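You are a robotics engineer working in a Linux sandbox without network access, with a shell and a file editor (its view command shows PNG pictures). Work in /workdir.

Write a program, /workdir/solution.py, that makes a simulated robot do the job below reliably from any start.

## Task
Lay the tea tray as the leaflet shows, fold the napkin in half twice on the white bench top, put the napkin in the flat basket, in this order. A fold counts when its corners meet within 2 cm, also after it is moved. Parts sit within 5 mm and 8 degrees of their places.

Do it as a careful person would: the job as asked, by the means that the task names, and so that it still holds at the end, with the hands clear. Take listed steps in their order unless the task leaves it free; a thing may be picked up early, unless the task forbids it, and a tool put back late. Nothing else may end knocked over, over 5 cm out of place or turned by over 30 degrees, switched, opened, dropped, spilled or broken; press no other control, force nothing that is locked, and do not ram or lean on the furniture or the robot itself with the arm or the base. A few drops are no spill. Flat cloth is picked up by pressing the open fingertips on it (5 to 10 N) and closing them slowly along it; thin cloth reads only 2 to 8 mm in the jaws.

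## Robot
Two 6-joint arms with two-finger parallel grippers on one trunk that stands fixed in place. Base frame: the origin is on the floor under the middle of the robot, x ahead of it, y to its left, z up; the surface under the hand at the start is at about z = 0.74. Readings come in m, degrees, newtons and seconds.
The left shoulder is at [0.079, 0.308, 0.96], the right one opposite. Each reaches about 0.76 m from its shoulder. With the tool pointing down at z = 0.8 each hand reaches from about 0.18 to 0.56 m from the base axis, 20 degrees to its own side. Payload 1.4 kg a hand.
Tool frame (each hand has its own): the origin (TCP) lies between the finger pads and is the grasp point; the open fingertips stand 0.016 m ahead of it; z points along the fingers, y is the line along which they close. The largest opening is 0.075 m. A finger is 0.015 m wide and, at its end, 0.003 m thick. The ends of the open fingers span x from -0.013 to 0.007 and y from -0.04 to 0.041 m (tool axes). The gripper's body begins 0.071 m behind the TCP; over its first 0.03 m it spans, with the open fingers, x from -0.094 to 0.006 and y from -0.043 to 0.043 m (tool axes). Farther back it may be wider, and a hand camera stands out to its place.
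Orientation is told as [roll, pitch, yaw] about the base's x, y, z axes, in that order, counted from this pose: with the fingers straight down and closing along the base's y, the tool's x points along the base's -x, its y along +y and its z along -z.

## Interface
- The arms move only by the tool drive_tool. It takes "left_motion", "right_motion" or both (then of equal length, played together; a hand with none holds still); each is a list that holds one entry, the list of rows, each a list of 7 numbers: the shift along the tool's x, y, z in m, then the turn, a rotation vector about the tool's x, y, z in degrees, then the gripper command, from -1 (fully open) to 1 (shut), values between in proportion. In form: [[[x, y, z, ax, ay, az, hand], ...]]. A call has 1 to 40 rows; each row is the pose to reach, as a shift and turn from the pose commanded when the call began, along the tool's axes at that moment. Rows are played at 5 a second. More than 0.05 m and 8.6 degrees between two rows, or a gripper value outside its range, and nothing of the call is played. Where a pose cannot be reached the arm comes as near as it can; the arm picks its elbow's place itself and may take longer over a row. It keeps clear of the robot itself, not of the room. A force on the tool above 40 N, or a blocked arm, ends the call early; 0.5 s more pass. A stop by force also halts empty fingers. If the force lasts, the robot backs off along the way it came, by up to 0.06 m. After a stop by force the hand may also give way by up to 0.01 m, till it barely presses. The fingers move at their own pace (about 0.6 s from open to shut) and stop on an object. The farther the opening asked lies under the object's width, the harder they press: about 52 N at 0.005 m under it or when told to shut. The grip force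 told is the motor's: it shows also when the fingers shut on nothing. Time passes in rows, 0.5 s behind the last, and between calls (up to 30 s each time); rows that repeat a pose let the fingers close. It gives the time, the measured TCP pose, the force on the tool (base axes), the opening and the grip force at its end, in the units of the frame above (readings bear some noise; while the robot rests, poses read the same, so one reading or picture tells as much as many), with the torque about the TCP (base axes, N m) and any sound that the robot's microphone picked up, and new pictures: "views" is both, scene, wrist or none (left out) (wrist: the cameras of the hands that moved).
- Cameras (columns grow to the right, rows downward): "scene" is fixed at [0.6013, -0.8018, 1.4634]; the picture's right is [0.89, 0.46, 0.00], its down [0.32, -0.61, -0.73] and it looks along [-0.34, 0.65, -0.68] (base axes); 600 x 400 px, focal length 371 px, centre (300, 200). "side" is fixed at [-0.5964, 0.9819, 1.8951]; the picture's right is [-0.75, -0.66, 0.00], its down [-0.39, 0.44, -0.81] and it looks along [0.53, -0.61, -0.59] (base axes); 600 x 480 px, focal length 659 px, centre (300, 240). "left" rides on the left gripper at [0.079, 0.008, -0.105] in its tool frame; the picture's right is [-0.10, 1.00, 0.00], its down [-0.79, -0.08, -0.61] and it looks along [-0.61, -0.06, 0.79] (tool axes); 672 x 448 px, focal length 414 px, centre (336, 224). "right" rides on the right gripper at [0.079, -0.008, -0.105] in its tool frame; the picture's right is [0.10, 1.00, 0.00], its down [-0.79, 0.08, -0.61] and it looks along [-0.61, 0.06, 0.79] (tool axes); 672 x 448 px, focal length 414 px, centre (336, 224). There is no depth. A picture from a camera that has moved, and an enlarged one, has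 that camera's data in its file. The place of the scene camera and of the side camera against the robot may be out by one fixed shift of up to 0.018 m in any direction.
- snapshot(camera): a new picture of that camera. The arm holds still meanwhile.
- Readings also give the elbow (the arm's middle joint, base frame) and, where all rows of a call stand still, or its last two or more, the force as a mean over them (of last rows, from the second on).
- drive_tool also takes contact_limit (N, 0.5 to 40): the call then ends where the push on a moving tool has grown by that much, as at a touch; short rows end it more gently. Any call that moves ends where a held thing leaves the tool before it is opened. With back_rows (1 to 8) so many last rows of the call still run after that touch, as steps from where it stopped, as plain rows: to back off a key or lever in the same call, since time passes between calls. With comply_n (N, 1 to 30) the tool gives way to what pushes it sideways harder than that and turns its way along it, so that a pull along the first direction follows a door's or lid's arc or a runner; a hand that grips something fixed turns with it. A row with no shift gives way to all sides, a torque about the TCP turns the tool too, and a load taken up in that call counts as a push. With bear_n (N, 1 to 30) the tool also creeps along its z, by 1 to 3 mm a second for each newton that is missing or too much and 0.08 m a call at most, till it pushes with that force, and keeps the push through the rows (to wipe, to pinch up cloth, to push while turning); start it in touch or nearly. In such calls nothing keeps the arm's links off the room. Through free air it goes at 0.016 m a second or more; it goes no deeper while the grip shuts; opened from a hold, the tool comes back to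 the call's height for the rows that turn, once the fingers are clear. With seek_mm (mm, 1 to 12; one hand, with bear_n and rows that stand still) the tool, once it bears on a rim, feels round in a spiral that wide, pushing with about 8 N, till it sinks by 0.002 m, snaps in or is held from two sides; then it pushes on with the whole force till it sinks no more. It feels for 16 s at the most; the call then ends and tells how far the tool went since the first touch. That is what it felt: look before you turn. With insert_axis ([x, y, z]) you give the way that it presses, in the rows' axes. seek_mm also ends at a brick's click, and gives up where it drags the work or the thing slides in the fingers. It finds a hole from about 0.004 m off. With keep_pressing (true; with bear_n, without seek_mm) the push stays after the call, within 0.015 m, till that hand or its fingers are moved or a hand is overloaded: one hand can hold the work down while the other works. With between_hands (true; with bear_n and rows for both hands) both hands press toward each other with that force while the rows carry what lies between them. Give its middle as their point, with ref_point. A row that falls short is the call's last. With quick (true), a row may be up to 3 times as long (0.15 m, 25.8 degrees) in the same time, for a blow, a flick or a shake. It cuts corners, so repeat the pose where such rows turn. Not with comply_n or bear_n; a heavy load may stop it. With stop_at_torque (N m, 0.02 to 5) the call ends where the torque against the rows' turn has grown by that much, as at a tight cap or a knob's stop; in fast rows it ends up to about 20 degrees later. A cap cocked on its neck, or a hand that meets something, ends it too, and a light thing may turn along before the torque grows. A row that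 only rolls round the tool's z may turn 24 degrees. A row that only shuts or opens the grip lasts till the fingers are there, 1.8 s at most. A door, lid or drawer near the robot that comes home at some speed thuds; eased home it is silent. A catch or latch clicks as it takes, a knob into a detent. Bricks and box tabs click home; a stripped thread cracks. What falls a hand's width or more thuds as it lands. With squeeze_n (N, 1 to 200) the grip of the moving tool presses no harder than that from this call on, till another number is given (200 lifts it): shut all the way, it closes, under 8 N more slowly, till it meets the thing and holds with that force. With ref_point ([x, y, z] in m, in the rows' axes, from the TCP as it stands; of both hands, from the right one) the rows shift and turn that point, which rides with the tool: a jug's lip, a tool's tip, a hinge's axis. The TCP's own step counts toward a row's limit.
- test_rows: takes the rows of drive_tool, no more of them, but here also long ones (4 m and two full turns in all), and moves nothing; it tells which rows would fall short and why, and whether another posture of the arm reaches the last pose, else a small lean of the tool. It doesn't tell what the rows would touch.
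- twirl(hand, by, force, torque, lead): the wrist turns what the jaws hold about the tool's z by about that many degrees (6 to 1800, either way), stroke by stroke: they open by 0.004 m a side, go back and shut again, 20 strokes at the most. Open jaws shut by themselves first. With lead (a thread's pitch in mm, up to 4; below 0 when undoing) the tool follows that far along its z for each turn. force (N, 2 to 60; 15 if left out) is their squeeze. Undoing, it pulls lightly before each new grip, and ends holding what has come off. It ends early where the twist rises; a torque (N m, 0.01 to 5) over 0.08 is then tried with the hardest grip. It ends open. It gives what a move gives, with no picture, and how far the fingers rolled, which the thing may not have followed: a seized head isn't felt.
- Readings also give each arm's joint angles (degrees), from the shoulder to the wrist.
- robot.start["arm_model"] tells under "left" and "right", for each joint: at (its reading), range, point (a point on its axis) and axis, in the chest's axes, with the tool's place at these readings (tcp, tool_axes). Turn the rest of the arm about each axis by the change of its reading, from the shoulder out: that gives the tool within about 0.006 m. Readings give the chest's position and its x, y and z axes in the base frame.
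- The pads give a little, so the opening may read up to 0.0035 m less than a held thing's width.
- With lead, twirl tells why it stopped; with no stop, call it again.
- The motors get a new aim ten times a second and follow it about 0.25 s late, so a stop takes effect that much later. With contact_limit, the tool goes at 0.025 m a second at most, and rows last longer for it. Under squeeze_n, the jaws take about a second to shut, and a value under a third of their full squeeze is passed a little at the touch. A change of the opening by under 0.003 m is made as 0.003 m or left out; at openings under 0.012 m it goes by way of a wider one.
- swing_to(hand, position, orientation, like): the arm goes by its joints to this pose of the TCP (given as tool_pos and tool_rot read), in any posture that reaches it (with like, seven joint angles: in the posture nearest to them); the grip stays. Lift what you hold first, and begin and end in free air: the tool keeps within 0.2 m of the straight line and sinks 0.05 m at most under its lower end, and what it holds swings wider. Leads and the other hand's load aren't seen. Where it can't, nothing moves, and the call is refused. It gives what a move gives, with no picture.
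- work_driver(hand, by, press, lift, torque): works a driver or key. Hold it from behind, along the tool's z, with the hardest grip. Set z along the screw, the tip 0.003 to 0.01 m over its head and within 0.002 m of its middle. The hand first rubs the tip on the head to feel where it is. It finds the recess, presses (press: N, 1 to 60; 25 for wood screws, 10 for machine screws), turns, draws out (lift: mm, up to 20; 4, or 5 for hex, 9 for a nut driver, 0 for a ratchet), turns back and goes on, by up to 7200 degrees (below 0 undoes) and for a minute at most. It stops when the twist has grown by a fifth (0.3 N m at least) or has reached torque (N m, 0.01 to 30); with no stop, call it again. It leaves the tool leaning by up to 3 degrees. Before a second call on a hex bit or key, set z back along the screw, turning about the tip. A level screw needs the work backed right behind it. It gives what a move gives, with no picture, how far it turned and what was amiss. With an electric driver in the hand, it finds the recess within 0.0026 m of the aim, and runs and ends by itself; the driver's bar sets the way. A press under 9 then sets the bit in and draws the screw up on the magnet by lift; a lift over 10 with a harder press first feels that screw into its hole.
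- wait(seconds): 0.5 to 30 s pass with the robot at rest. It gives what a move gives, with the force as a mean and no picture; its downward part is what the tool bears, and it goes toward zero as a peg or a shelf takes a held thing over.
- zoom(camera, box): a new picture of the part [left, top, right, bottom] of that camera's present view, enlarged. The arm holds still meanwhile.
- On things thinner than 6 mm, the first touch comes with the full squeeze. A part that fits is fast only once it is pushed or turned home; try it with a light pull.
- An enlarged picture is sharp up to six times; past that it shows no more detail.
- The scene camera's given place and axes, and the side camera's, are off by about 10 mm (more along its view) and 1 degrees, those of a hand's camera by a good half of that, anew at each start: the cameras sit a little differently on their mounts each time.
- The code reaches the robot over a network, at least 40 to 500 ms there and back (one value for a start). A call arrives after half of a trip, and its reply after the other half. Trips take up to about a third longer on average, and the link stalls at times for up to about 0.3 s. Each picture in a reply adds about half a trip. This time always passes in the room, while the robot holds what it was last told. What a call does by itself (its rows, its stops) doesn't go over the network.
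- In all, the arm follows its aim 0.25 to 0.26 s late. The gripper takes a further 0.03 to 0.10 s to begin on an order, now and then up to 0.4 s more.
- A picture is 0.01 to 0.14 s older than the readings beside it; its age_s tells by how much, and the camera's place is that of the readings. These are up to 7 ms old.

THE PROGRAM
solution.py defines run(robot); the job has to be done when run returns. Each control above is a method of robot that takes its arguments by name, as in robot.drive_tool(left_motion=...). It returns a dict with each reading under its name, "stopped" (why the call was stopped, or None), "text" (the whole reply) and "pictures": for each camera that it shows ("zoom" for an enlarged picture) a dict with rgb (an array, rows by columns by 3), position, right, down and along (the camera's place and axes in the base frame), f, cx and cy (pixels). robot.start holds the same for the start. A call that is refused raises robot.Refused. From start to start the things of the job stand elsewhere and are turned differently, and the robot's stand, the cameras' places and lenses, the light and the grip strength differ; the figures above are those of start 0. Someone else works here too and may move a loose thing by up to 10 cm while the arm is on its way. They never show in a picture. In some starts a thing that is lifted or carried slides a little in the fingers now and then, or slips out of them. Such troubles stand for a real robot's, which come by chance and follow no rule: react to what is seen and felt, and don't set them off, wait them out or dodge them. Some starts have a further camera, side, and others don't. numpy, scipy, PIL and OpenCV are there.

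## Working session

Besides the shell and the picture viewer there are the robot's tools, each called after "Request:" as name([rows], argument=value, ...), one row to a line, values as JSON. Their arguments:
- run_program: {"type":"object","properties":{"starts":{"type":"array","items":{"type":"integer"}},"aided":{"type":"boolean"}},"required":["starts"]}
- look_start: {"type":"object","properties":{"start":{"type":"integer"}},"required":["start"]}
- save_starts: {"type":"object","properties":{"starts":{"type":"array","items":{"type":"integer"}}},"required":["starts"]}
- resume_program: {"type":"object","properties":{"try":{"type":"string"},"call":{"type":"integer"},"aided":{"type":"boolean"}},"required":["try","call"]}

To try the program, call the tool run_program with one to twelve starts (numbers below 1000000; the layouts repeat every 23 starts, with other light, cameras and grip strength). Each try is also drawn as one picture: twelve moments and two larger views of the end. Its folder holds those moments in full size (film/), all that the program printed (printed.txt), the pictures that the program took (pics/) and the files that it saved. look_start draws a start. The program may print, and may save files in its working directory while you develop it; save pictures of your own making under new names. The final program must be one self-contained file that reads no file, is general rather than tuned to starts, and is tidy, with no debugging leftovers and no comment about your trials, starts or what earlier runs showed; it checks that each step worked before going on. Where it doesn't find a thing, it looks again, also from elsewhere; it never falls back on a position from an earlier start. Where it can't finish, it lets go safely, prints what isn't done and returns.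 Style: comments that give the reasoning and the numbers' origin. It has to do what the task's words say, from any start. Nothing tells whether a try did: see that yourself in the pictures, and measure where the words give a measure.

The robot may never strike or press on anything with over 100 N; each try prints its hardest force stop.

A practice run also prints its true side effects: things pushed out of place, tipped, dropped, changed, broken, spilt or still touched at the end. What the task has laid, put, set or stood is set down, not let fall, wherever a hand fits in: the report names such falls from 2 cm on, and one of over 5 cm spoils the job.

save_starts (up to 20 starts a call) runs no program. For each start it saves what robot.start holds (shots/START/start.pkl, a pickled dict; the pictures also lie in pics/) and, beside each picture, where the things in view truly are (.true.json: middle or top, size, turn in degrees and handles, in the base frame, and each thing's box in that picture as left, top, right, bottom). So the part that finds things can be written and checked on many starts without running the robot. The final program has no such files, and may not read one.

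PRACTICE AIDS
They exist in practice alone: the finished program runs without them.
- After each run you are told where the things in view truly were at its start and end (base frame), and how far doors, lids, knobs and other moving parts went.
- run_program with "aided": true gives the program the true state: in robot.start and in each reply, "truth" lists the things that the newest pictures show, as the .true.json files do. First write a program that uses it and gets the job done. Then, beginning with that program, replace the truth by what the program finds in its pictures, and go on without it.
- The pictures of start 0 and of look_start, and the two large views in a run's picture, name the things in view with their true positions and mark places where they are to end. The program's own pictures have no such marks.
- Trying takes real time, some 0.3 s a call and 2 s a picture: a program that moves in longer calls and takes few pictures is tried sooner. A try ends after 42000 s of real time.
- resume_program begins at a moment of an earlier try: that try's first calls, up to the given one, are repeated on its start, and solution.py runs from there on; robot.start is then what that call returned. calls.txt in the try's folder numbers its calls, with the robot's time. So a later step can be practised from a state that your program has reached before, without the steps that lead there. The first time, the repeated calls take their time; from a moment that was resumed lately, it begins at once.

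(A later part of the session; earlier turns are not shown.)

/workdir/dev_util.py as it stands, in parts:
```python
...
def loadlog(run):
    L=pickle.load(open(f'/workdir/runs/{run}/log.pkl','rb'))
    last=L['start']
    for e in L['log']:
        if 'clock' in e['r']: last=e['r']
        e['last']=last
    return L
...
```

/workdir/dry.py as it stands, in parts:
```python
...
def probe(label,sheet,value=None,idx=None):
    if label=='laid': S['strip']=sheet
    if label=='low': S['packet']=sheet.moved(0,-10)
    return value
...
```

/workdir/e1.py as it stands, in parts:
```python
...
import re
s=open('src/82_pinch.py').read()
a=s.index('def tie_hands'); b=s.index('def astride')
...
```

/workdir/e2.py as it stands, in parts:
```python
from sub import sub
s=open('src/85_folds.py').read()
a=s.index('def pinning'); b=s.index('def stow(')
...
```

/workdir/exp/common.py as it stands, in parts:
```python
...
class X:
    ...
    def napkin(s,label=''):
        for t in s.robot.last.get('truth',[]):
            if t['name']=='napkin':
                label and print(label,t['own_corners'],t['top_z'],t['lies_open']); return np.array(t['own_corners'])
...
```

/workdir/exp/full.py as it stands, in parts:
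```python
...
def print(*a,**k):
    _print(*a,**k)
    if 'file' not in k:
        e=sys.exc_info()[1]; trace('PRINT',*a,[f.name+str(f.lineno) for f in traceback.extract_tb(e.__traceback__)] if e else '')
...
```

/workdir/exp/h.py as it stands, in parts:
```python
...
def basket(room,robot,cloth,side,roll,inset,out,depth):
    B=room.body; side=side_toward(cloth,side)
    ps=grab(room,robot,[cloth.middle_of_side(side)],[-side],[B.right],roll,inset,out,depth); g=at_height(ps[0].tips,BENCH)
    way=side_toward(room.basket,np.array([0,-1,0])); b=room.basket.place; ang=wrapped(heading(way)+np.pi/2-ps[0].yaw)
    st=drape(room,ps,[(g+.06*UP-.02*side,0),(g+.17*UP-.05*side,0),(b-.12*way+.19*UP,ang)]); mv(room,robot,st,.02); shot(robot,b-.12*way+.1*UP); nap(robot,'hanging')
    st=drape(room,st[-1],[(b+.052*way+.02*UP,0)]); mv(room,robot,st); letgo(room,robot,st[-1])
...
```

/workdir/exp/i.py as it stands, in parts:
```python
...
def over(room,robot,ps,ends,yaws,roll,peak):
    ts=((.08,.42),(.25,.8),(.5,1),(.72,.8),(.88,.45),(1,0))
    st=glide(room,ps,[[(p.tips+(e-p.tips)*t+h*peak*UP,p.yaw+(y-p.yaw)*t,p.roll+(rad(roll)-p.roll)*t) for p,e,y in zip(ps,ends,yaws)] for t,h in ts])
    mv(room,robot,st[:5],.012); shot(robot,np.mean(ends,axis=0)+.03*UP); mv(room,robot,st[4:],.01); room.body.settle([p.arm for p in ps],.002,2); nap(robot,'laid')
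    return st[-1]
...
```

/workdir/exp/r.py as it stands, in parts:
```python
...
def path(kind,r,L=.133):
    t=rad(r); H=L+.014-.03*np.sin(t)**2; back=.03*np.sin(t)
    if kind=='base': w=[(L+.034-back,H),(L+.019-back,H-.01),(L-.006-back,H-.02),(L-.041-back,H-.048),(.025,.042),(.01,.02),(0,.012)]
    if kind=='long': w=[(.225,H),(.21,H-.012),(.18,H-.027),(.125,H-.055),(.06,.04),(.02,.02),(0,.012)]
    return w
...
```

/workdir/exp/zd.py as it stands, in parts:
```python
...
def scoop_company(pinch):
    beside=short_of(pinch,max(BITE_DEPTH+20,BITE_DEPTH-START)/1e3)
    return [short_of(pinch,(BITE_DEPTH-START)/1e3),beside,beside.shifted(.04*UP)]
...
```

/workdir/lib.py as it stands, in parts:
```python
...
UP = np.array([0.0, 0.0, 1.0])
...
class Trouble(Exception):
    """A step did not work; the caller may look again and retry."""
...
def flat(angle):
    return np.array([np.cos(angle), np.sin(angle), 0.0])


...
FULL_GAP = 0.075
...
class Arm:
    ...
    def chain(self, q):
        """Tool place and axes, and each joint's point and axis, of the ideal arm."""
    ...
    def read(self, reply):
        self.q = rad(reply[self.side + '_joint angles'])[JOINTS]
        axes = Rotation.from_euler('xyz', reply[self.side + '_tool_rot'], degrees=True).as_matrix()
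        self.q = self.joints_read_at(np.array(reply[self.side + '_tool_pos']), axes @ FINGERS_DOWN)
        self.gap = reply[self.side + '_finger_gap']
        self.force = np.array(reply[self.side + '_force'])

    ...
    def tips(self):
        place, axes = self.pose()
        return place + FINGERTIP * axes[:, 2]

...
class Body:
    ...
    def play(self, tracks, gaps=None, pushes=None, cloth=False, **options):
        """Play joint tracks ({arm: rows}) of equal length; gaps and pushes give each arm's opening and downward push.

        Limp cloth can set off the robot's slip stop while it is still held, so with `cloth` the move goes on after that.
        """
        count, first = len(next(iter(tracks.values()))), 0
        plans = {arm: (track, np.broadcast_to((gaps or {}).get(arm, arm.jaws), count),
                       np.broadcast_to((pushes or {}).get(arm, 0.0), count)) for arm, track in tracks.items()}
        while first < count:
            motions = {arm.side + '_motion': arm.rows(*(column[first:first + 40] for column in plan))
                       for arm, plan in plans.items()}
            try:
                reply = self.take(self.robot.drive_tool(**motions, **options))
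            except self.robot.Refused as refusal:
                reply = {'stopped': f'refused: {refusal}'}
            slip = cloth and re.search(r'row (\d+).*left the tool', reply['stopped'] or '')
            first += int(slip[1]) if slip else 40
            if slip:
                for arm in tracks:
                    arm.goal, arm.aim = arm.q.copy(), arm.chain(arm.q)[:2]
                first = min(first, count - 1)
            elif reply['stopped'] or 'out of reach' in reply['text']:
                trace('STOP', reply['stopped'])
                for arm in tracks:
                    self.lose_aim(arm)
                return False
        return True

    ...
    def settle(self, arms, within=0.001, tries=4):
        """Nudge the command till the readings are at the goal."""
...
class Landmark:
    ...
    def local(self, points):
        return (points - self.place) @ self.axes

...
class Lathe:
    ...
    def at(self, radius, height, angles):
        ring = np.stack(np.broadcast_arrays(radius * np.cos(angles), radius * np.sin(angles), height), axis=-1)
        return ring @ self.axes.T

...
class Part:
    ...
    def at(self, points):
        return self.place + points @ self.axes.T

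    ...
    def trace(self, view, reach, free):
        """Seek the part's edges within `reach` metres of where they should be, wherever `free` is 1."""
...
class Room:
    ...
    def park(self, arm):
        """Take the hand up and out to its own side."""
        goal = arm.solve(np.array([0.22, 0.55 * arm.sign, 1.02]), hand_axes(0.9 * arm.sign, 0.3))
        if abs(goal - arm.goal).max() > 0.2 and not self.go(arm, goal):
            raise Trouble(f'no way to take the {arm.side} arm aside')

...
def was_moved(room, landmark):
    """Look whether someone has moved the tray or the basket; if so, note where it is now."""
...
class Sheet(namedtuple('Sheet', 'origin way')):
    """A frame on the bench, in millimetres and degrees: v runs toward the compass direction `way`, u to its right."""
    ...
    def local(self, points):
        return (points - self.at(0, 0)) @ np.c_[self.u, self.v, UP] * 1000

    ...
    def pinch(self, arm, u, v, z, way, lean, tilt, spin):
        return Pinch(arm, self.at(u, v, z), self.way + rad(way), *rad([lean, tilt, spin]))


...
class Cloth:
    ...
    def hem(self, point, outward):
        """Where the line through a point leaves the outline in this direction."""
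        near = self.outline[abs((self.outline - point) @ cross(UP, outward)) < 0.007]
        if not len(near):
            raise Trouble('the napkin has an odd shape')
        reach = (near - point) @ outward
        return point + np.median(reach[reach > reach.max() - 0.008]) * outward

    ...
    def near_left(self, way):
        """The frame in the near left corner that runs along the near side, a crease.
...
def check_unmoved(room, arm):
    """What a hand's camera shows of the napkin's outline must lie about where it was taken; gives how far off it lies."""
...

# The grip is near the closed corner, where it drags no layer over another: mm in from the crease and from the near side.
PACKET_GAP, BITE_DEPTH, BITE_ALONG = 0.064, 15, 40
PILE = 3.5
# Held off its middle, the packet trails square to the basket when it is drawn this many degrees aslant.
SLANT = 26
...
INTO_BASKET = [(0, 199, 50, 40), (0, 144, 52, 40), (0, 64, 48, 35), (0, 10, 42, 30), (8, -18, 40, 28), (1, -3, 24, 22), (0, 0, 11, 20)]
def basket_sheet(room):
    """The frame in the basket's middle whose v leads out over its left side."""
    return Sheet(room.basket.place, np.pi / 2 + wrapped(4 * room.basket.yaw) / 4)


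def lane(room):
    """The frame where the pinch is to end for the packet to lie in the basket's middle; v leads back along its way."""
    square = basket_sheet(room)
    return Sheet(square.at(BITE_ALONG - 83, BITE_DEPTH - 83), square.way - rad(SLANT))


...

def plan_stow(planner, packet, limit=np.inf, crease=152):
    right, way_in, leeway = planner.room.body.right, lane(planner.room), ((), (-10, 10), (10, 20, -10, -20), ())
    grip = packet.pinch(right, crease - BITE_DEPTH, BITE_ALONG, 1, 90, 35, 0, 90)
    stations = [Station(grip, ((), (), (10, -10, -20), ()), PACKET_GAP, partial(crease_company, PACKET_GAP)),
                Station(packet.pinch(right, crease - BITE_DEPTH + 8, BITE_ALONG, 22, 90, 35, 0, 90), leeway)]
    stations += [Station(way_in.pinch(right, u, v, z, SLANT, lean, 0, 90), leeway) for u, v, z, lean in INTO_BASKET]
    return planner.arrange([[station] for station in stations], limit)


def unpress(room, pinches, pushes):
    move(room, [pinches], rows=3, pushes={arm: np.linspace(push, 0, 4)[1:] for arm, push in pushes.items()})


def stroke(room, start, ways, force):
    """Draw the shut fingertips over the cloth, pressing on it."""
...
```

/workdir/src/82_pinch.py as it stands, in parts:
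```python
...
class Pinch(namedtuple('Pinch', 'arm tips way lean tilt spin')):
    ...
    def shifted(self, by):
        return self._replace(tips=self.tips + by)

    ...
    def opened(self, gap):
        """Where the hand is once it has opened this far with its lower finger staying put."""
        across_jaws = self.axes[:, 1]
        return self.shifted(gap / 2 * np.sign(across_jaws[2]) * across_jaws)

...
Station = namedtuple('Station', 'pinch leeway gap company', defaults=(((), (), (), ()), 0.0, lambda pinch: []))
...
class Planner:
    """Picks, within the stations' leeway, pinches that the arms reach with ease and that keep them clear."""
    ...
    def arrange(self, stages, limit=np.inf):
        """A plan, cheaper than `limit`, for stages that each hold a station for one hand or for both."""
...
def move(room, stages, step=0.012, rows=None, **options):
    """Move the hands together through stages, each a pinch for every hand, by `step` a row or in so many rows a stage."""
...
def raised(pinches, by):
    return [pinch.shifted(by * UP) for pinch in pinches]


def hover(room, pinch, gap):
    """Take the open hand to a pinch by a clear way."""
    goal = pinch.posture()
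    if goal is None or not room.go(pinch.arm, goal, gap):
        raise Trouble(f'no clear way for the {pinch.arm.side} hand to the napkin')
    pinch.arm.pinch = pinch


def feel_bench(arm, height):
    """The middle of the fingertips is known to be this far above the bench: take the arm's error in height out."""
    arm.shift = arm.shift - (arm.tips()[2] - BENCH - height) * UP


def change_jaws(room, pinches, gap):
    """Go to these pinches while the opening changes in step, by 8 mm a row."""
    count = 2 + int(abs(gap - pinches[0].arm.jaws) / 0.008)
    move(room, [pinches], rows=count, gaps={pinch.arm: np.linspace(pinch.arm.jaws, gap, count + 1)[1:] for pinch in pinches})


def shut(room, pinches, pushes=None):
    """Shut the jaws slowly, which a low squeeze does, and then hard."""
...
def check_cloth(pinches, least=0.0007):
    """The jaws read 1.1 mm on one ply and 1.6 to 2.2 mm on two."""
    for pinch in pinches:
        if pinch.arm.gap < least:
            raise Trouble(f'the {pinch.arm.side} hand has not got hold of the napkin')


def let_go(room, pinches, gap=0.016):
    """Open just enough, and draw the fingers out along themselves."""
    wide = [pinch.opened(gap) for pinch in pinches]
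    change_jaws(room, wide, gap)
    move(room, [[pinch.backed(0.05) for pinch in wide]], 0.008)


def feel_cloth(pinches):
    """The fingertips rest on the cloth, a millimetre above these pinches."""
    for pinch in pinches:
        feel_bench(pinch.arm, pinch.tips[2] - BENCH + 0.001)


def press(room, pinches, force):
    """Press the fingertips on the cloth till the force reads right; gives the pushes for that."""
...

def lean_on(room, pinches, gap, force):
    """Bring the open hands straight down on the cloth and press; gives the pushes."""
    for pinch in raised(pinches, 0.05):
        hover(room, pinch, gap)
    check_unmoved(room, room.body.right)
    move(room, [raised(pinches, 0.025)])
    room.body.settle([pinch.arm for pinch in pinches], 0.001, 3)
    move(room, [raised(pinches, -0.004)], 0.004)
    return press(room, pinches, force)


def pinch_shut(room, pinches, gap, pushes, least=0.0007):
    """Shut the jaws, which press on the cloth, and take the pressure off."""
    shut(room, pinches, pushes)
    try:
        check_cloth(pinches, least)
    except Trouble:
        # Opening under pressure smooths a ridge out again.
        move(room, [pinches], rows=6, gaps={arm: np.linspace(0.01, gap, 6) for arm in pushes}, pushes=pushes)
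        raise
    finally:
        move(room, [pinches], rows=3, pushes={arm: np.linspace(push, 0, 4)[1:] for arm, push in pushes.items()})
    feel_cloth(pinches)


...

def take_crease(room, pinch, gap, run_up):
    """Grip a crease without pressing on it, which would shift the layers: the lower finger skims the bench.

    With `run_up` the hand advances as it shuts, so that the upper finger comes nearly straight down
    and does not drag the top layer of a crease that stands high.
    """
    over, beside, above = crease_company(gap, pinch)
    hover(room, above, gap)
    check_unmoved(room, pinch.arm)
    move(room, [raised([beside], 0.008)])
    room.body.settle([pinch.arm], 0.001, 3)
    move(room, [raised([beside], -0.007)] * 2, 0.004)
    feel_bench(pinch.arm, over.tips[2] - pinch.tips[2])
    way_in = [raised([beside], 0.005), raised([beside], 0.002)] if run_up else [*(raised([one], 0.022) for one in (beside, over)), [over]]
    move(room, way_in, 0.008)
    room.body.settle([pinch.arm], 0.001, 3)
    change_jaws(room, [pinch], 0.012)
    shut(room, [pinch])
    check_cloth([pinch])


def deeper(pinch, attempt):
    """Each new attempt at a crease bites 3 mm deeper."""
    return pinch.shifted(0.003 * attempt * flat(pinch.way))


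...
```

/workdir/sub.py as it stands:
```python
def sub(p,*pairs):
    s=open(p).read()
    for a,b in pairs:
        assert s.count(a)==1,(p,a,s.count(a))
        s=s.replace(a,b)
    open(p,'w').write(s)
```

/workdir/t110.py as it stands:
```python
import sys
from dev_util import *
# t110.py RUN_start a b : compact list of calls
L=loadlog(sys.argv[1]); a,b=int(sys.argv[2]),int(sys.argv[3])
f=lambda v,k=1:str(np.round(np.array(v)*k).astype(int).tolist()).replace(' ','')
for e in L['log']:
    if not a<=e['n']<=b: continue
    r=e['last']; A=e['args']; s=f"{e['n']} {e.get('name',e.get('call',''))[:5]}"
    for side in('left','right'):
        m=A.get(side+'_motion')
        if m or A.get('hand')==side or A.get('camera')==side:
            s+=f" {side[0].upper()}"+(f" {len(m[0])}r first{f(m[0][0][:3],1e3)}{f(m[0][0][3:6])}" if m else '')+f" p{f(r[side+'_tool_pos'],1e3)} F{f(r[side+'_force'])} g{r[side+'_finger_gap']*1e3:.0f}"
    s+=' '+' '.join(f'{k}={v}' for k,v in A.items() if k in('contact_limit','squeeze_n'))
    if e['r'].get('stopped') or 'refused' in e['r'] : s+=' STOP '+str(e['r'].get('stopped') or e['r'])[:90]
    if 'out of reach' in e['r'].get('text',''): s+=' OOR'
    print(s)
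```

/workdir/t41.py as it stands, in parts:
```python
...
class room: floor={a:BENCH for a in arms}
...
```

```bash
cd /workdir; cat runs/044_start248/trace.txt | cut -c1-200 | sed -n '151,175p'; cat t101.py; ls runs/044_start248; cat runs/044_start248/printed.txt | tail -30; grep -n "tin\|PRINT\|LANDM\|STOP" runs/044_start251/trace.txt | cut -c1-200
```

```text
406 look cup 0.7 [0.4,-4.3,-0.5]
409 look cup 0.81 [-1.8,-1.5,1.]
412 grip cup 0.0543 [-1.7,1.3,-2.1]
414 load 0.98 [-0.7,-0.2,0.4] [-0.3,-0.,-0.]
416 load 0.98 [0.2,-0.4,0.1] [-0.1,0.2,0.]
416 ring [1.4,-4.7,-1.5] 
421 load 0.96 [0.3,0.,-0.3] [-0.1,0.3,0.]
421 ring [-0.4,-6.1,-1.2] 
425 before [0.3,0.2,10.3]
429 down [1.9,-1.3,1.8] [-0.8,0.6,3.]
432 ring [1.,-6.9,1.5] bare
432 CHECK cup 0.82 [1.6,0.2,0.3] 0.0 0.0
432 ===== fold clock 739 real 2182
439 CLOTH [0.312,0.307] [0.415,-0.158,0.74] 1 0.99
439 flat [149,150,1] [143,-154,1] [-159,-153,2] [-153,150,1] 75.0 74.5 124
439 SHEET [0.34,-0.034,0.74] 16 32.9
443 unmoved 346 0.007 [-5.,-7.,0.] 0.0014
444 unmoved 493 0.002 [-1.,2.,0.] 0.0008
452 slow 2.0 2.1
454 pinched [147,125,1] [129,-132,1] [-173,-101,2] [-156,122,1] 2.0 2.0 
459 laid [295,145,1] [277,146,1] [-24,115,1] [9,111,2] 2.0 2.0 
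468 CLOTH [0.151,0.323] [0.454,-0.141,0.74] 14 1.0
470 LANDMARK Basket [-0.3,-2.6,4.9] -0.3
470 SHEET [0.34,-0.11,0.74] 24 14.7
470 strip [304,150,1] [286,150,1] [-13,101,1] [19,98,2] 74.9 75.0 
import sys
from dev_util import *
run,name,a,b=sys.argv[1],sys.argv[2],int(sys.argv[3]),int(sys.argv[4])
L=loadlog(run)
for e in L['log']:
    if a<=e['n']<=b:
        r=e['r']; T=[t for t in r.get('truth',[]) if name in t['name']]
        side='left' if 'left_motion' in e['args'] or e['args'].get('camera')=='left' or e['args'].get('hand')=='left' else 'right'
        rows=len(e['args'].get(side+'_motion',[[]])[0])
        print(e['n'],e['call'],side,rows,r.get('clock'),r.get(side+'_tool_pos'),r.get(side+'_finger_gap'),r.get(side+'_gripper_force'),[(t['centre'],t['yaw'],{k:v for k,v in t.items() if k not in('name','centre','yaw','box','size','handles','box_px','top_z')}) for t in T][:3], r.get('stopped') and r['stopped'][:60], [l for l in r.get('text','').split('\n') if 'sound' in l or 'thud' in l])
calls.txt
film
film.png
log.pkl
pics
printed.txt
solution.py
trace.txt
Trying again: the cup is not where it was.
Trying again: the cup is not where it was.
Giving up: the napkin does not lie in the shape that this step needs.
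Not done: folding the napkin twice, putting the napkin in the basket.
4:57 LANDMARK Tray [2.3,0.2,0.8] -0.1
57:166 PRINT Trying again: the lid is not where it was. ['bring1874', 'pick_up1635']
58:173 LANDMARK Tray [2.7,0.2,0.5] -0.1
82:238 HOP tin left True 0.6 [0.416,0.164,0.748] [(-16, 0), (-31, 0)]
83:240 look tin 0.75 [1.8,-12.1,-0.3]
84:243 look tin 0.75 [0.6,-2.1,-0.]
85:248 grip tin 0.0442 [-0.4,-0.7,-1.4]
94:266 CHECK tin 0.57 [3.1,-2.5,-2.5] 0.0 2.0
95:266 HOP tin left True 0.5 [0.416,0.164,0.748] [(-29, 0), (-31, 0)]
96:268 look tin 0.9 [-0.5,-0.7,2.8]
97:271 look tin 0.93 [0.5,-0.1,-0.1]
98:276 grip tin 0.044 [-0.4,0.1,-0.9]
107:296 CHECK tin 0.95 [-0.9,0.,-3.3] 0.0 0.8
165:443 LANDMARK Basket [1.3,-2.1,3.5] -0.2
172:466 PRINT Trying again: the end of the strip has not come up. ['work_napkin2682', 'second_fold2580', 'take_end2532', 'take_corner2505']
174:480 LANDMARK Basket [2.,-2.4,-0.3] -0.2
180:503 PRINT Trying again: the raised corner of the napkin is not to be seen. ['work_napkin2682', 'second_fold2580', 'take_end2532', 'take_corner2502', 'raised_corner2063']
182:515 LANDMARK Basket [2.1,-1.7,-1.] -0.2
198:568 PRINT Giving up: the napkin does not lie in the shape that this step needs. ['run2711', 'g2819', 'fold_napkin2697', 'work_napkin2680']
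199:568 PRINT Not done: folding the napkin twice, putting the napkin in the basket. 
```

```bash
cd /workdir; cat > t115.py <<'E'
# pose changes of tray things by truth: t115.py RUN name[,name]
import sys
from dev_util import *
L=loadlog(sys.argv[1]); names=sys.argv[2].split(','); last={}
for e in L['log']:
    for t in e['r'].get('truth',[]) or []:
        if any(n in t['name'] for n in names):
            v=np.r_[np.array(t['centre'])*1e3,t['yaw']]
            k=t['name']
            if k not in last or abs(v-last[k])[:3].max()>1.2 or abs((v[3]-last[k][3]+180)%360-180)>1.5:
                print(e['n'],e['call'],e['tag'],k,v.round(1)); last[k]=v
E
python3 t115.py 044_start248 tin,tray | grep -v strainer | head -40; echo; python3 t115.py 044_start251 tin,tray | grep -v strainer| head -50; sed -n 82,108p runs/044_start251/trace.txt
```

```text
1 swing_to survey tea tray [351. 151. 748. -85.]
1 swing_to survey tea tin [364. 338. 774.   1.]
230 drive_tool tin tea tin [367. 338. 799.   1.]
232 drive_tool tin tea tin [407.  97. 814. -83.]
234 drive_tool tin tea tin [409.  90. 799. -83.]
236 drive_tool tin tea tin [406.  90. 798. -83.]
237 drive_tool tin tea tin [404.  92. 796. -83.]
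239 drive_tool tin tea tin [404.  90. 801. -84.]
240 drive_tool tin tea tin [407.  89. 800. -84.]
242 drive_tool tin tea tin [403.  91. 798. -83.]
243 drive_tool tin tea tin [404.  90. 794. -83.]
244 drive_tool tin tea tin [406.  89. 793. -84.]
245 drive_tool tin tea tin [404.  90. 794. -84.]
246 drive_tool tin tea tin [405.  89. 792. -84.]
247 drive_tool tin tea tin [407.  83. 782. -85.]
480 drive_tool fold tea tray [359. 158. 748. -83.]
480 drive_tool fold tea tin [416.  91. 782. -83.]
481 drive_tool fold tea tray [362. 162. 748. -81.]
481 drive_tool fold tea tin [421.  95. 782. -82.]
508 drive_tool fold tea tin [423.  98. 783. -80.]
509 drive_tool fold tea tin [423. 105. 786. -80.]
511 drive_tool fold tea tin [422. 103. 785. -80.]
512 drive_tool fold tea tin [423. 100. 784. -78.]
513 drive_tool fold tea tin [422. 105. 787. -89.]
514 drive_tool fold tea tin [424.  95. 782. -92.]

1 swing_to survey tea tray [368. 238. 748. -90.]
1 swing_to survey tea tin [377. 450. 774. -75.]
249 drive_tool tin tea tin [379. 449. 801. -76.]
251 drive_tool tin tea tin [407. 173. 816. -91.]
253 drive_tool tin tea tin [408. 171. 797. -90.]
254 drive_tool tin tea tin [412. 169. 797. -90.]
255 drive_tool tin tea tin [409. 170. 797. -90.]
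258 drive_tool tin tea tin [406. 172. 799. -90.]
260 drive_tool tin tea tin [408. 172. 801. -90.]
261 drive_tool tin tea tin [412. 170. 799. -90.]
262 drive_tool tin tea tin [408. 171. 795. -90.]
263 drive_tool tin tea tin [409. 171. 791. -90.]
264 drive_tool tin tea tin [419. 163. 782. -89.]
277 drive_tool tin tea tin [422. 162. 808. -89.]
279 drive_tool tin tea tin [417. 164. 808. -90.]
281 drive_tool tin tea tin [418. 164. 794. -90.]
284 drive_tool tin tea tin [416. 165. 791. -90.]
286 drive_tool tin tea tin [412. 167. 795. -90.]
287 drive_tool tin tea tin [420. 164. 799. -91.]
288 drive_tool tin tea tin [418. 164. 797. -91.]
289 drive_tool tin tea tin [415. 166. 796. -91.]
290 drive_tool tin tea tin [416. 166. 791. -91.]
291 drive_tool tin tea tin [415. 166. 789. -91.]
292 drive_tool tin tea tin [415. 166. 787. -91.]
293 drive_tool tin tea tin [416. 165. 785. -90.]
294 drive_tool tin tea tin [416. 164. 782. -90.]
537 drive_tool fold tea tray [353. 262. 748. -91.]
537 drive_tool fold tea tin [402. 177. 774. -60.]
538 drive_tool fold tea tray [348. 270. 748. -91.]
538 drive_tool fold tea tin [398. 185. 774. -91.]
539 drive_tool fold tea tray [345. 274. 748. -92.]
539 drive_tool fold tea tin [ 395.  189.  774. -101.]
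540 drive_tool fold tea tray [340. 281. 748. -92.]
540 drive_tool fold tea tin [389. 195. 774. -99.]
560 drive_tool fold tea tin [ 389.  195.  774. -121.]
562 drive_tool fold tea tray [340. 284. 748. -92.]
562 drive_tool fold tea tin [ 373.  195.  774. -151.]
238 HOP tin left True 0.6 [0.416,0.164,0.748] [(-16, 0), (-31, 0)]
240 look tin 0.75 [1.8,-12.1,-0.3]
243 look tin 0.75 [0.6,-2.1,-0.]
248 grip tin 0.0442 [-0.4,-0.7,-1.4]
250 load 0.74 [0.2,0.8,-7.1] [5.5,12.,-0.]
252 load 0.86 [-0.6,0.9,0.6] [-0.3,-1.,0.]
252 ring [0.2,-1.9,-0.] 
257 load 0.78 [-0.5,0.1,-0.3] [-0.3,0.2,0.]
257 ring [-0.7,0.3,3.6] 
260 before [-0.5,0.7,10.]
263 down [0.1,0.,-0.4] [-0.6,-0.2,0.6]
266 ring [-3.4,3.8,14.2] bare
266 CHECK tin 0.57 [3.1,-2.5,-2.5] 0.0 2.0
266 HOP tin left True 0.5 [0.416,0.164,0.748] [(-29, 0), (-31, 0)]
268 look tin 0.9 [-0.5,-0.7,2.8]
271 look tin 0.93 [0.5,-0.1,-0.1]
276 grip tin 0.044 [-0.4,0.1,-0.9]
278 load 0.99 [-0.1,0.2,0.3] [0.1,-0.2,0.]
280 load 0.93 [-0.9,0.2,-0.2] [-0.1,0.1,0.]
280 ring [1.3,-1.3,1.7] 
285 load 0.99 [-0.5,0.9,0.4] [-0.,0.1,0.]
285 ring [-0.1,-1.2,3.9] 
289 before [-2.,1.4,10.2]
293 down [-0.,0.6,-1.4] [2.4,-1.7,0.7]
296 ring [-0.3,-0.7,6.2] bare
296 CHECK tin 0.95 [-0.9,0.,-3.3] 0.0 0.8
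296 HOP cup left True 1.6 [0.308,0.314,0.748] [(-1, 16), (-1, 16)]
```

```bash
cd /workdir; sed -n '175,230p' runs/044_start248/trace.txt | cut -c1-220; python3 t110.py 044_start248 470 484; python3 t110.py 044_start251 530 542;  sed -n '165,200p' runs/044_start251/trace.txt | cut -c1-200
```

```text
470 strip [304,150,1] [286,150,1] [-13,101,1] [19,98,2] 74.9 75.0 
472 unmoved 184 0.004 [-1.,5.,0.] 0.0006
481 slow 1.7
485 fin [305,151,1] [286,150,1] [8,119,51] [32,106,35] 74.9 1.7 
492 corner [305,151,1] [286,150,1] [10,120,52] [32,106,35] seen [3,126,51] off 23
497 slow 1.8
499 hang [76,-19,1] [35,113,25] [18,130,307] [32,56,152] 1.8 1.7 
501 over [-18,11,1] [-26,90,22] [-65,130,306] [-90,21,146] 1.8 1.7 
502 drawn [-20,7,1] [-22,114,1] [35,128,236] [4,49,90] 1.8 1.7 
503 apex [-13,10,1] [-41,125,1] [139,126,145] [126,82,7] 1.8 1.7 
507 lower [-13,10,1] [-44,126,1] [34,111,92] [122,81,9] seen [-48,132,0] off 66
508 down [-16,-72,-4] [-54,43,-4] [-47,26,10] [116,3,-1] at [1,80,5] MAX 174 1.8 1.6 
511 low [-17,-78,-7] [-56,41,-7] [-42,36,13] [115,1,0] at [0,86,8] MAX 175 1.7 20.3 
519 CLOTH [0.166,0.202] [0.375,-0.118,0.74] 11 1.0
519 PRINT Giving up: the napkin does not lie in the shape that this step needs. ['run2711', 'g2819', 'fold_napkin2697', 'work_napkin2680']
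519 PRINT Not done: folding the napkin twice, putting the napkin in the basket. 
524 basket [-76,-26,-4] [6,69,-4] [11,55,4] [59,-98,4] at [-4,350,5] MAX 176 74.7 74.6 
524 ===== end clock 970 real 3393
470 snaps R p[306,-384,948] F[3,-1,2] g75 
471 drive R 21r first[2,4,4][1,0,-4] p[334,-18,808] F[-2,-5,2] g40 
472 snaps R p[334,-18,808] F[-2,-5,2] g40 
473 drive R 3r first[6,11,12][-1,1,0] p[333,-20,775] F[0,0,2] g40 
474 drive R 1r first[4,1,1][-1,0,0] p[334,-22,774] F[-2,0,1] g40 
475 drive R 5r first[-2,0,4][0,0,0] p[334,-22,769] F[-2,-1,8] g40 
476 drive R 10r first[-6,-14,-18][1,-1,0] p[355,-15,777] F[-1,-1,5] g40 
477 drive R 1r first[2,4,5][0,0,1] p[355,-15,775] F[-2,-1,9] g40 
478 drive R 1r first[4,2,3][0,1,0] p[354,-16,775] F[-4,-5,11] g40 
479 drive R 1r first[2,3,3][0,1,0] p[354,-15,775] F[-4,-3,14] g40 
480 drive R 5r first[0,1,1][0,0,0] p[355,-12,768] F[-4,-5,15] g12 
481 drive R 1r first[0,0,0][0,0,0] p[356,-11,766] F[-2,-3,12] g2 squeeze_n=30
482 drive R 3r first[0,0,0][0,0,0] p[356,-11,766] F[-2,-3,12] g2 squeeze_n=200
483 drive R 14r first[-3,-10,-17][5,0,4] p[412,-73,846] F[-4,-1,0] g2 
484 drive R 1r first[-18,4,-10][-1,-2,-1] p[409,-68,856] F[2,2,-4] g2 
530 drive L 15r first[13,-20,-1][2,1,1] p[453,75,882] F[-11,5,-2] g64 
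531 drive L 1r first[0,0,0][0,0,0] p[453,74,882] F[-5,2,0] g64 
532 drive L 1r first[-1,1,6][0,0,0] p[454,74,878] F[2,0,2] g64 
533 snaps L p[454,74,878] F[2,0,2] g64 
534 drive L 6r first[-2,10,-9][1,-1,1] p[430,127,861] F[8,-2,-2] g64 
535 drive L 1r first[1,-3,-9][0,0,0] p[428,128,866] F[1,-1,-2] g64 
536 snaps L p[428,128,866] F[1,-1,-2] g64 
537 drive L 15r first[5,0,11][0,0,0] p[406,89,786] F[0,-1,6] g64 
538 drive L 1r first[1,22,10][-5,1,-1] p[403,98,776] F[0,-2,4] g64 
539 drive L 1r first[3,7,5][-1,1,-1] p[400,101,770] F[-1,-3,7] g64 
540 drive L 8r first[0,0,0][0,0,0] p[382,117,759] F[-2,-1,2] g12 
541 drive L 1r first[0,0,0][0,0,0] p[381,118,758] F[-2,0,3] g2 squeeze_n=30
542 drive L 3r first[0,0,0][0,0,0] p[381,118,758] F[-1,1,2] g1 squeeze_n=200
443 LANDMARK Basket [1.3,-2.1,3.5] -0.2
443 SHEET [0.32,-0.03,0.74] 24 12.7
443 strip [302,156,2] [301,151,1] [-2,154,1] [0,146,2] 75.0 75.0 
445 unmoved 191 0.004 [-5.,1.,0.] 0.0009
453 slow 2.2
455 fin [288,153,2] [288,148,1] [-12,121,9] [-3,104,24] 75.0 2.0 
462 corner [288,153,2] [288,148,1] [-12,121,9] [-2,104,25] seen [-14,122,5] off 16
466 PRINT Trying again: the end of the strip has not come up. ['work_napkin2682', 'second_fold2580', 'take_end2532', 'take_corner2505']
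478 CLOTH [0.149,0.309] [0.382,-0.04,0.74] 3 1.0
480 LANDMARK Basket [2.,-2.4,-0.3] -0.2
480 SHEET [0.32,-0.03,0.74] 24 12.7
480 strip [288,154,2] [288,149,1] [-12,119,1] [-6,95,2] 75.0 74.5 
482 unmoved 288 0.009 [-3.,6.,0.] 0.004
490 slow 2.2
493 fin [280,148,2] [279,143,1] [-12,116,30] [17,95,56] 75.0 2.0 
503 PRINT Trying again: the raised corner of the napkin is not to be seen. ['work_napkin2682', 'second_fold2580', 'take_end2532', 'take_corner2502', 'raised_corner2063']
513 CLOTH [0.148,0.307] [0.372,-0.033,0.74] 4 1.0
515 LANDMARK Basket [2.1,-1.7,-1.] -0.2
515 SHEET [0.32,-0.03,0.74] 24 12.7
515 strip [285,147,2] [285,143,1] [-10,129,19] [-2,87,8] 75.0 75.0 
517 unmoved 242 0.005 [-6.,0.,0.] 0.0018
527 slow 2.2
529 fin [279,143,1] [280,138,1] [-12,129,27] [75,65,14] 75.0 2.0 
536 corner [279,143,1] [280,138,1] [-12,129,27] [75,65,14] seen [-9,126,19] off 49
541 slow 1.7
543 hang [25,28,10] [27,76,28] [4,140,307] [51,15,179] 1.4 2.0 
545 over [-60,29,15] [-56,77,32] [-76,149,305] [-28,17,184] 1.4 2.0 
546 drawn [-32,23,1] [-46,74,1] [24,149,240] [49,-3,120] 1.4 2.0 
547 apex [-15,26,1] [-29,72,1] [118,149,136] [162,2,22] 1.4 2.0 
554 lower [-24,25,1] [-50,64,1] [-7,183,80] [105,55,2] seen [-44,191,0] off 146
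555 down [-19,-63,-6] [-52,-28,-6] [-42,89,16] [113,2,-5] at [-11,87,7] MAX 178 1.4 2.0 
558 low [-19,-65,-7] [-51,-30,-7] [-42,89,14] [113,6,-1] at [-13,88,8] MAX 177 1.4 19.9 
568 CLOTH [0.251,0.167] [0.389,-0.016,0.74] 53 1.0
568 PRINT Giving up: the napkin does not lie in the shape that this step needs. ['run2711', 'g2819', 'fold_napkin2697', 'work_napkin2680']
568 PRINT Not done: folding the napkin twice, putting the napkin in the basket. 
573 basket [-65,-11,-1] [-48,31,-1] [56,83,-1] [57,-103,4] at [19,338,2] MAX 185 75.0 75.0 
```

```bash
cd /workdir; grep -h "out of reach" -r runs/04[2-6]_start*/calls.txt 2>/dev/null | head -5; cat > /tmp/o.py <<'E'
import sys,glob,re; sys.path.insert(0,'/workdir')
from dev_util import *
import os; os.chdir('/workdir')
n=0
for d in sorted(glob.glob('runs/04[46]_start*')):
    try: L=loadlog(d[5:])
    except Exception: continue
    for e in L['log']:
        t=e['r'].get('text','')
        if 'out of reach' in t:
            rows=[len(e['args'][k][0]) for k in e['args'] if k.endswith('_motion')]
            print(d[5:],e['n'],rows,[l[:420] for l in t.split('\n') if 'out of reach' in l]); n+=1
    if n>7: break
E
python3 /tmp/o.py; cat t71.py
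```

```text
044_start250 138 [6] ["right hand out of reach, approached as far as the arm can: row 4 (row 4: the arm would meet the robot's body; short by 0.012 m and 0.0 degrees)"]
046_start210 27 [4, 4] ["left hand out of reach, approached as far as the arm can: row 4 (row 4: the arm would meet the robot's body; short by 0.007 m and 0.0 degrees)"]
046_start211 36 [11] ["right hand out of reach, approached as far as the arm can: row 11 (row 11: the arm would meet the robot's body; short by 0.005 m and 1.0 degrees)"]
046_start245 69 [5] ["right hand out of reach, approached as far as the arm can: row 4 (row 4: the arm would meet the robot's body; short by 0.003 m and 0.0 degrees)"]
046_start250 85 [5] ["right hand out of reach, approached as far as the arm can: row 5 (row 5: the arm would meet the robot's body; short by 0.005 m and 0.0 degrees)"]
# planner over laid rooms
import sys,time; from fake import *
exec(open('exp/cals.py').read())
def trace(*a): print(*[np.round(x,3) if isinstance(x,np.ndarray) else x for x in a[1:]],end=' | ')
import lib; lib.trace=trace; lib.probe=lambda *a:None
src=open('t45.py').read(); exec(src[src.index('def laid_room'):src.index('if __name__')])
BY={int(k)%23:k for k in CALS}
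for n in map(int,sys.argv[1].split(',')):
    room,C=laid_room(n,BY.get(n,'100')); t0=time.time(); print(n,end=' '); planner=Planner(room)
    left,right=(C[0]+C[3])/2,(C[1]+C[2])/2; line,half=Sheet((left+right)/2,heading(right-left)+np.pi/2),126
    try:
        strip=strip_spot(planner,line,half); print('crowd %.1f pick %.1f %.1f f1 %.1f'%(crowding(room,(0,305),(0,235),strip),plan_pick(planner,strip).cost,plan_pick(planner,strip.moved(-12,-5)).cost,plan_first_fold(planner,line,half,strip).cost),'%ds'%(time.time()-t0),end=' ')
    except Trouble as e: print('NO STRIP',end=' ')
    t0=time.time()
    try:
        spot=lay_spot(room); print('lay %.1f stow %.1f detour %.1f'%(plan_lay(planner,spot).cost,plan_stow(planner,spot).cost,detour(room,spot)),'%ds'%(time.time()-t0),end='')
    except Trouble as e: print('NO SPOT',end='')
    print(flush=True)
```

```bash
cd /workdir; cat > /tmp/e.py <<'E'
import sys; sys.path.insert(0,'/workdir')
from sub import sub
sub('src/25_body.py',
('''        Limp cloth can set off the robot's slip stop while it is still held, so with `cloth` the move goes on after that.
''','''        Limp cloth can set off the robot's slip stop while it is still held, so with `cloth` the move goes on after that.
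        It also goes on where the robot, to spare its trunk, stays up to 12 mm short of a row.
'''),
("""                reply = {'stopped': f'refused: {refusal}'}
""","""                reply = {'stopped': f'refused: {refusal}', 'text': ''}
"""),
("""            first += int(slip[1]) if slip else 40
            if slip:
""","""            short = re.findall(r'(left|right) hand out of reach[^(]*?(\\d+) \\(.*?short by ([\\d.]+) m', reply['text'])
            for side, last_row, _ in short:
                arm = getattr(self, side)
                if int(last_row) == min(40, count - first):
                    arm.aim = arm.chain(arm.q + arm.drag + arm.sag)[:2]
            first += int(slip[1]) if slip else 40
            if slip:
"""),
("""            elif reply['stopped'] or 'out of reach' in reply['text']:
                trace('STOP', reply['stopped'])
""","""            elif reply['stopped'] or reply['text'].count('out of reach') > sum(float(by) <= 0.012 for _, _, by in short):
                trace('STOP', reply['stopped'], short)
"""))
s=open('src/85_folds.py').read()
a=s.index("# The grip is near the closed corner"); b=s.index("# Held off its middle")
s=s[:a]+'''# The grip is near the closed corner, where it drags no layer over another: mm in from the crease and from the near side.
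BITE_DEPTH, BITE_ALONG, PIN_GAP = 16, 40, 0.07
'''+s[b:]
a=s.index("def plan_stow"); 
s=s[:a]+'''def scoop_company(grip):
    """The wide open hand with its lower fingertip just under the crease, beside it, and above that."""
    under, beside = (grip.opened(FULL_GAP).shifted(-back * flat(grip.way)) for back in (0.01, 0.036))
    return [under, beside, beside.shifted(0.04 * UP)]


def plan_stow(planner, packet, limit=np.inf, crease=152):
    (left, right), way_in, leeway = planner.gauges, lane(planner.room), ((), (-10, 10), (10, 20, -10, -20), ())
    pin = Station(packet.pinch(left, 40, 72, 0, -90, 30, 0, 0), ((15, -15, 30, -30), (-10, 10), (), ()), PIN_GAP,
                  lambda pinch: raised([pinch], 0.04))
    grip = packet.pinch(right, crease - BITE_DEPTH, BITE_ALONG, 1, 90, 35, 0, 90)
    stages = [[pin, Station(grip, ((), (), (10, -10, -20), ()), FULL_GAP, scoop_company)],
              [Station(grip.shifted(0.008 * packet.u + 0.021 * UP), leeway)]]
    stages += [[Station(way_in.pinch(right, u, v, z, SLANT, lean, 0, 90), leeway)] for u, v, z, lean in INTO_BASKET]
    return planner.arrange(stages, limit)


def take_packet(room, pin, grip):
    """Slide the right hand's lower finger under the crease and shut it, while the left hand holds the layers in place."""
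    left, right = room.body.arms
    under, beside, above = scoop_company(grip)
    room.park(right)
    hover(room, pin.shifted(0.04 * UP), PIN_GAP)
    hover(room, above, FULL_GAP)
    check_unmoved(room, right)
    touch_bench(room, beside, beside.tips[2] - grip.tips[2])
    move(room, [raised([beside], 0.005), raised([under], 0.002)], 0.005)
    room.body.settle([right], 0.001, 2)
    move(room, [raised([pin], 0.016), [pin]], 0.005)
    pushes = press(room, [pin], 7)
    for attempt in range(3):
        bite = deeper(grip, attempt)
        if attempt:
            change_jaws(room, raised(scoop_company(bite)[:1], 0.002), FULL_GAP)
        change_jaws(room, [bite.opened(0.012)], 0.012)
        shut(room, [bite])
        # Under 2.3 mm the jaws hold only the outer layer, which they would draw off the inner one.
        if right.gap > 0.0023:
            break
    unpress(room, [pin], pushes)
    move(room, [raised([pin], 0.04)], 0.008)
    room.park(left)
    check_cloth([grip])


def stow(room, attempt):
    """Draw the packet into the basket."""
    was_moved(room, room.basket)
    packet = room.cloth.near_left(room.napkin.way)
    crease = packet.local(room.cloth.hem(packet.at(100, BITE_ALONG), packet.u))[0]
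    probe('packet', packet, crease)
    stages = plan_stow(Planner(room), packet, crease=crease).stages
    if not stages:
        raise Trouble('the hands do not reach the folded napkin')
    pin, grip = stages[0]
    take_packet(room, pin, deeper(grip, attempt))
    probe('gripped', packet)
    move(room, stages[1:2], 0.008)
    move(room, stages[2:3], 0.01)
    check_cloth(stages[2])
    room.napkin = Sheet(room.basket.place, basket_sheet(room).way - np.pi / 2)
    probe('entry', basket_sheet(room))
    move(room, stages[3:-1])
    move(room, stages[-1:], 0.008)
    probe('in', basket_sheet(room))
    let_go(room, stages[-1], 0.04)
'''
open('src/85_folds.py','w').write(s)
sub('src/82_pinch.py',
('''def lean_on(room, pinches, gap, force):''','''def unpress(room, pinches, pushes):
    move(room, [pinches], rows=3, pushes={arm: np.linspace(push, 0, 4)[1:] for arm, push in pushes.items()})


def lean_on(room, pinches, gap, force):'''),
('''        move(room, [pinches], rows=3, pushes={arm: np.linspace(push, 0, 4)[1:] for arm, push in pushes.items()})
    feel_cloth(pinches)
''','''        unpress(room, pinches, pushes)
    feel_cloth(pinches)
'''),
('''def take_crease(room, pinch, gap, run_up):''','''def touch_bench(room, pinch, height):
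    """Learn the bench's level with the lower fingertip, which lies this far below the middle of the two."""
    move(room, [raised([pinch], 0.008)])
    room.body.settle([pinch.arm], 0.001, 3)
    move(room, [raised([pinch], -0.007)] * 2, 0.004)
    feel_bench(pinch.arm, height)


def take_crease(room, pinch, gap, run_up):'''),
('''    move(room, [raised([beside], 0.008)])
    room.body.settle([pinch.arm], 0.001, 3)
    move(room, [raised([beside], -0.007)] * 2, 0.004)
    feel_bench(pinch.arm, over.tips[2] - pinch.tips[2])
''','''    touch_bench(room, beside, over.tips[2] - pinch.tips[2])
'''))
E
python3 /tmp/e.py; cat src/*.py > lib.py; python3 chk.py lib.py; sed -n 1,60p t45.py; cat fake.py
```

```text
unused param play gaps
unused param play pushes
unused param settle within
unused param filled step
unused param paced arm
unused param paced step
unused param paced sweep
unused local paced marks
unused param finger_pixels shape
unused param rough_change seen
unused param rough_change leeway
unused local within_tints shares
unused param agreed_parts low
unused param agreed_parts high
unused param agreed_parts others
unused local search board
unused local rim_points t
unused param others part
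unused param best_hop turned
unused local best_hop puts
unused param free_spots arm
unused local free_spots spot
unused local plan_hop tilts
unused local plan_hop goal
unused param hosts seat
unused param lambda pinch
unused local choose before
unused param raised by
unused param pinch_shut gap
unused local lay_spot planner
unused local second_fold expected
unused local plan_stow way_in
undefined ['probe', 'trace']
unused ['BASKET_FLOOR', 'run']
unused methods []
import sys,os,time; from fake import *
exec(open('solution.py').read().replace("open('trace.txt','w',buffering=1)","None")); trace=lambda *a:None
def laid_room(n,cal='100'):
    st=load(n); T=truth(n)
    class B: pass
    B.arms=B.left,B.right=Arm(st,'left'),Arm(st,'right'); B.other=lambda a: B.arms[a is B.left]
    for a in B.arms:
        o,sh,m,r=map(np.array,CALS[cal][a.side]); a.offset,a.shift,a.mount,a.mount_axes=o,sh,m,turn(r)
    room=Room(B); room.unknown=0; room.leaflet=Leaflet([.72,0,BENCH],0.,1.); N={t['name']:t for t in T}
    room.tray,room.basket=(K(*N[k]['centre'][:2],rad(N[k]['yaw'])) for K,k in((Tray,'tea tray'),(Basket,'flat basket')))
    for kind,xy in((TEAPOT,(-.045,.035)),(TIN,(.075,.05)),(CUP,(-.075,-.058)),(CUP,(0,-.058)),(CUP,(.075,-.058))):
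        room.parts.append(Part(kind,at_height(room.tray.place+room.tray.axes@[*xy,0],TRAY_FLOOR),room.tray.axes))
    return room,np.array(N['napkin']['own_corners'])
if __name__=='__main__':
  for n in map(int,sys.argv[1].split(',')):
    room,C=laid_room(n); c=C.mean(0); print(n,c.round(2))
    for al in (40,50,60,75) if c[1]<.02 else (-40,-50,-60,-75):
      print(' al',al,' y',(c[1]+np.arange(.08,-.1,-.02)).round(2))
      for x in (.45,.425,.40):
        s=''
        for y in c[1]+np.arange(.08,-.1,-.02):
            m,a=np.array([x,y,BENCH]),rad(al)
            if free_room(room,m,a,np.array([.08,.152]),min(.235,c[0]-.16))<.005: s+='    #  '; continue
            s+='   '+'.2'[all(plan(room,[end_mark(m,a,i)],.056,.045,112) for i in(.015,.04))]+''.join('.+-'[d*bool(plan(room,[lay_marks(m,a,d)[i] for i in(-1,0)]+[(at_height(c,BENCH+.001),0.,(0,))],.122,0.))] for d in(1,-1))+' '
        print('  ',x,s)
"""kinematic stand-in for the robot, to test planning offline"""
from dev_util import *
from lib import *
import time
class FakeBody(Body):
    def __init__(s,start):
        s.left,s.right=s.arms=Arm(start,'left'),Arm(start,'right'); s.n=0
    def play(s,tracks,gaps=None,**o):
        for a,t in tracks.items():
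            s.n+=len(t); a.q=a.goal=np.array(t[-1]); 
            if gaps and a in gaps: a.jaws=a.gap=np.ravel(gaps[a])[-1]
        return True
    def look(s,arm): return arm.pose()
    def renew_aim(s,arm): pass
    def settle(s,*a,**k): pass
if __name__=='__main__':
  for n in (0,6,11,17):
    B=FakeBody(load(n)); room=Room(B); T={t['name']:t for t in truth(n)}; t0=time.time()
    def sh(vs): print(' '.join('-' if v is None else '(%.2f %.2f %.2f|%d %d)'%(*v[0],np.degrees(heading(v[1][:,1]))-90,np.degrees(np.arccos(-v[1][2,2]))) for v in vs),B.n,round(time.time()-t0,1))
    for arm,nm in ((B.left,'tea tray'),(B.right,'flat basket')):
        room.park(B.other(arm))
        if n==0: sh(overview(room,arm,OVERVIEW))
        sh([room.peer(arm,np.array(T[nm]['centre']),*l) for l in ROUND_LOOKS])
    sh([room.peer(arm,np.array(T['tea tray']['centre']),*l) for l in SIDE_LOOKS])
```

```bash
cd /workdir; cat rp.py dev_util.py | head -90; ls -d runs/0[34]*start* | awk -F'[/_]' '{print $2}' | uniq -c | tr '\n' ' '; grep -c "load" runs/04[24]_start*/trace.txt | tr '\n' ' '; python3 - <<'E'
from dev_util import *
L=loadlog('044_start247')
for e in L['log']:
    for t in e['r'].get('truth',[]):
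        if 'cup' in t['name'] and set(t)-{'name','centre','yaw','box','size','handles','box_px','top_z'}: print(e['n'],t); break
    else: continue
    break
print(L['log'][300]['r']['truth'][:3])
E
```

```text
# rebuild a situation from a log
from dev_util import *
import lib; from lib import *
from sv import trueparts
lib.trace=lambda *a: None
KINDS={k.name:k for k in(TEAPOT,TIN,CUP,LID,STRAINER)}
def situation(L,n):
    e=[e for e in L['log'] if e['r'].get('pictures') and e['n']<=n][-1]
    B=Body(type('R',(),{'start':L['start']})); room=Room(B); room.unknown=0
    for a in B.arms:
        a.offset,a.shift,a.mount,a.mount_axes=L['cal'][a.side]; a.read(e['last']); a.goal=a.q
    room.tray,room.basket=Tray(*L['marks'][0]),Basket(*L['marks'][1]); arm=getattr(B,e['args']['camera'])
    if 'state' in e:
        room.parts=[Part(KINDS[k],p,r) for k,p,r in e['state']['parts']]
        for a,s,w in zip(B.arms,e['state']['shift'],e['state']['white']): a.shift,a.white=s,w
        return room,View(pic(e),arm),e
    early=[x for x in L['log'] if x['r'].get('pictures') and x['args']['camera']==arm.side and x['n']<e['n']]
    for x in early[:2]+early[-3:]: View(pic(x),arm).colour
    view=View(pic(e),arm)
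    for p in trueparts(e['r'].get('truth') or e['last'].get('truth',[])): room.parts.append(p)
    return room,view,e
import pickle, json, numpy as np, cv2
from PIL import Image
def load(s): return pickle.load(open(f'/workdir/shots/{s}/start.pkl','rb'))
def truth(s):
    import glob
    out=[]
    for f in glob.glob(f'/workdir/shots/{s}/pics/*.true.json'):
        for t in json.load(open(f))['things']:
            key=(t['name'],tuple(t.get('centre',t.get('top'))))
            if key not in [k for k,_ in out]: out.append((key,t))
    return [t for _,t in out]
def sheet(ims,cols,path,labels=None):
    h=max(i.shape[0] for i in ims); w=max(i.shape[1] for i in ims)
    rows=(len(ims)+cols-1)//cols
    S=np.zeros((rows*h,cols*w,3),np.uint8)
    for k,i in enumerate(ims):
        i=np.ascontiguousarray(i).copy()
        if i.ndim==2: i=np.dstack([i]*3)
        if labels: cv2.putText(i,str(labels[k]),(4,16),0,0.55,(255,255,0),2)
        S[k//cols*h:k//cols*h+i.shape[0],k%cols*w:k%cols*w+i.shape[1]]=i
    Image.fromarray(S).save(path)
def loadlog(run):
    L=pickle.load(open(f'/workdir/runs/{run}/log.pkl','rb'))
    last=L['start']
    for e in L['log']:
        if 'clock' in e['r']: last=e['r']
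        e['last']=last
    return L
def pic(e):
    c,p=next(iter(e['r']['pictures'].items()))
    return dict(p,rgb=cv2.imdecode(p['png'],1))
     12 030       8 031       1 032      10 033      10 034      12 035      12 036      12 037      12 038      12 039      12 040       3 041      12 042      12 043      12 044      12 045      12 046 runs/042_start207/trace.txt:25 runs/042_start208/trace.txt:57 runs/042_start209/trace.txt:33 runs/042_start210/trace.txt:29 runs/042_start211/trace.txt:27 runs/042_start212/trace.txt:29 runs/042_start213/trace.txt:8 runs/042_start214/trace.txt:0 runs/042_start218/trace.txt:0 runs/042_start225/trace.txt:34 runs/042_start228/trace.txt:27 runs/042_start229/trace.txt:0 runs/044_start230/trace.txt:25 runs/044_start232/trace.txt:36 runs/044_start235/trace.txt:39 runs/044_start236/trace.txt:36 runs/044_start239/trace.txt:25 runs/044_start242/trace.txt:29 runs/044_start244/trace.txt:11 runs/044_start245/trace.txt:1 runs/044_start247/trace.txt:27 runs/044_start248/trace.txt:32 runs/044_start250/trace.txt:23 runs/044_start251/trace.txt:33 1 {'name': 'small cup', 'centre': [0.62, 0.362, 0.768], 'size': [0.056, 0.055, 0.056], 'yaw': -169.0, 'tilt': 0, 'foot_top_z': [0.74, 0.796]}
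[{'name': 'tea tray', 'centre': [0.337, 0.159, 0.748], 'size': [0.24, 0.2, 0.016], 'yaw': -89.0, 'tilt': 0, 'foot_top_z': [0.74, 0.756]}, {'name': 'clay teapot', 'centre': [0.386, 0.185, 0.781], 'size': [0.134, 0.119, 0.066], 'yaw': -89.0, 'tilt': 0, 'foot_top_z': [0.748, 0.814]}, {'name': 'tea tin', 'centre': [0.387, 0.085, 0.782], 'size': [0.045, 0.045, 0.069], 'yaw': -89.0, 'tilt': 0, 'foot_top_z': [0.748, 0.817]}]
```

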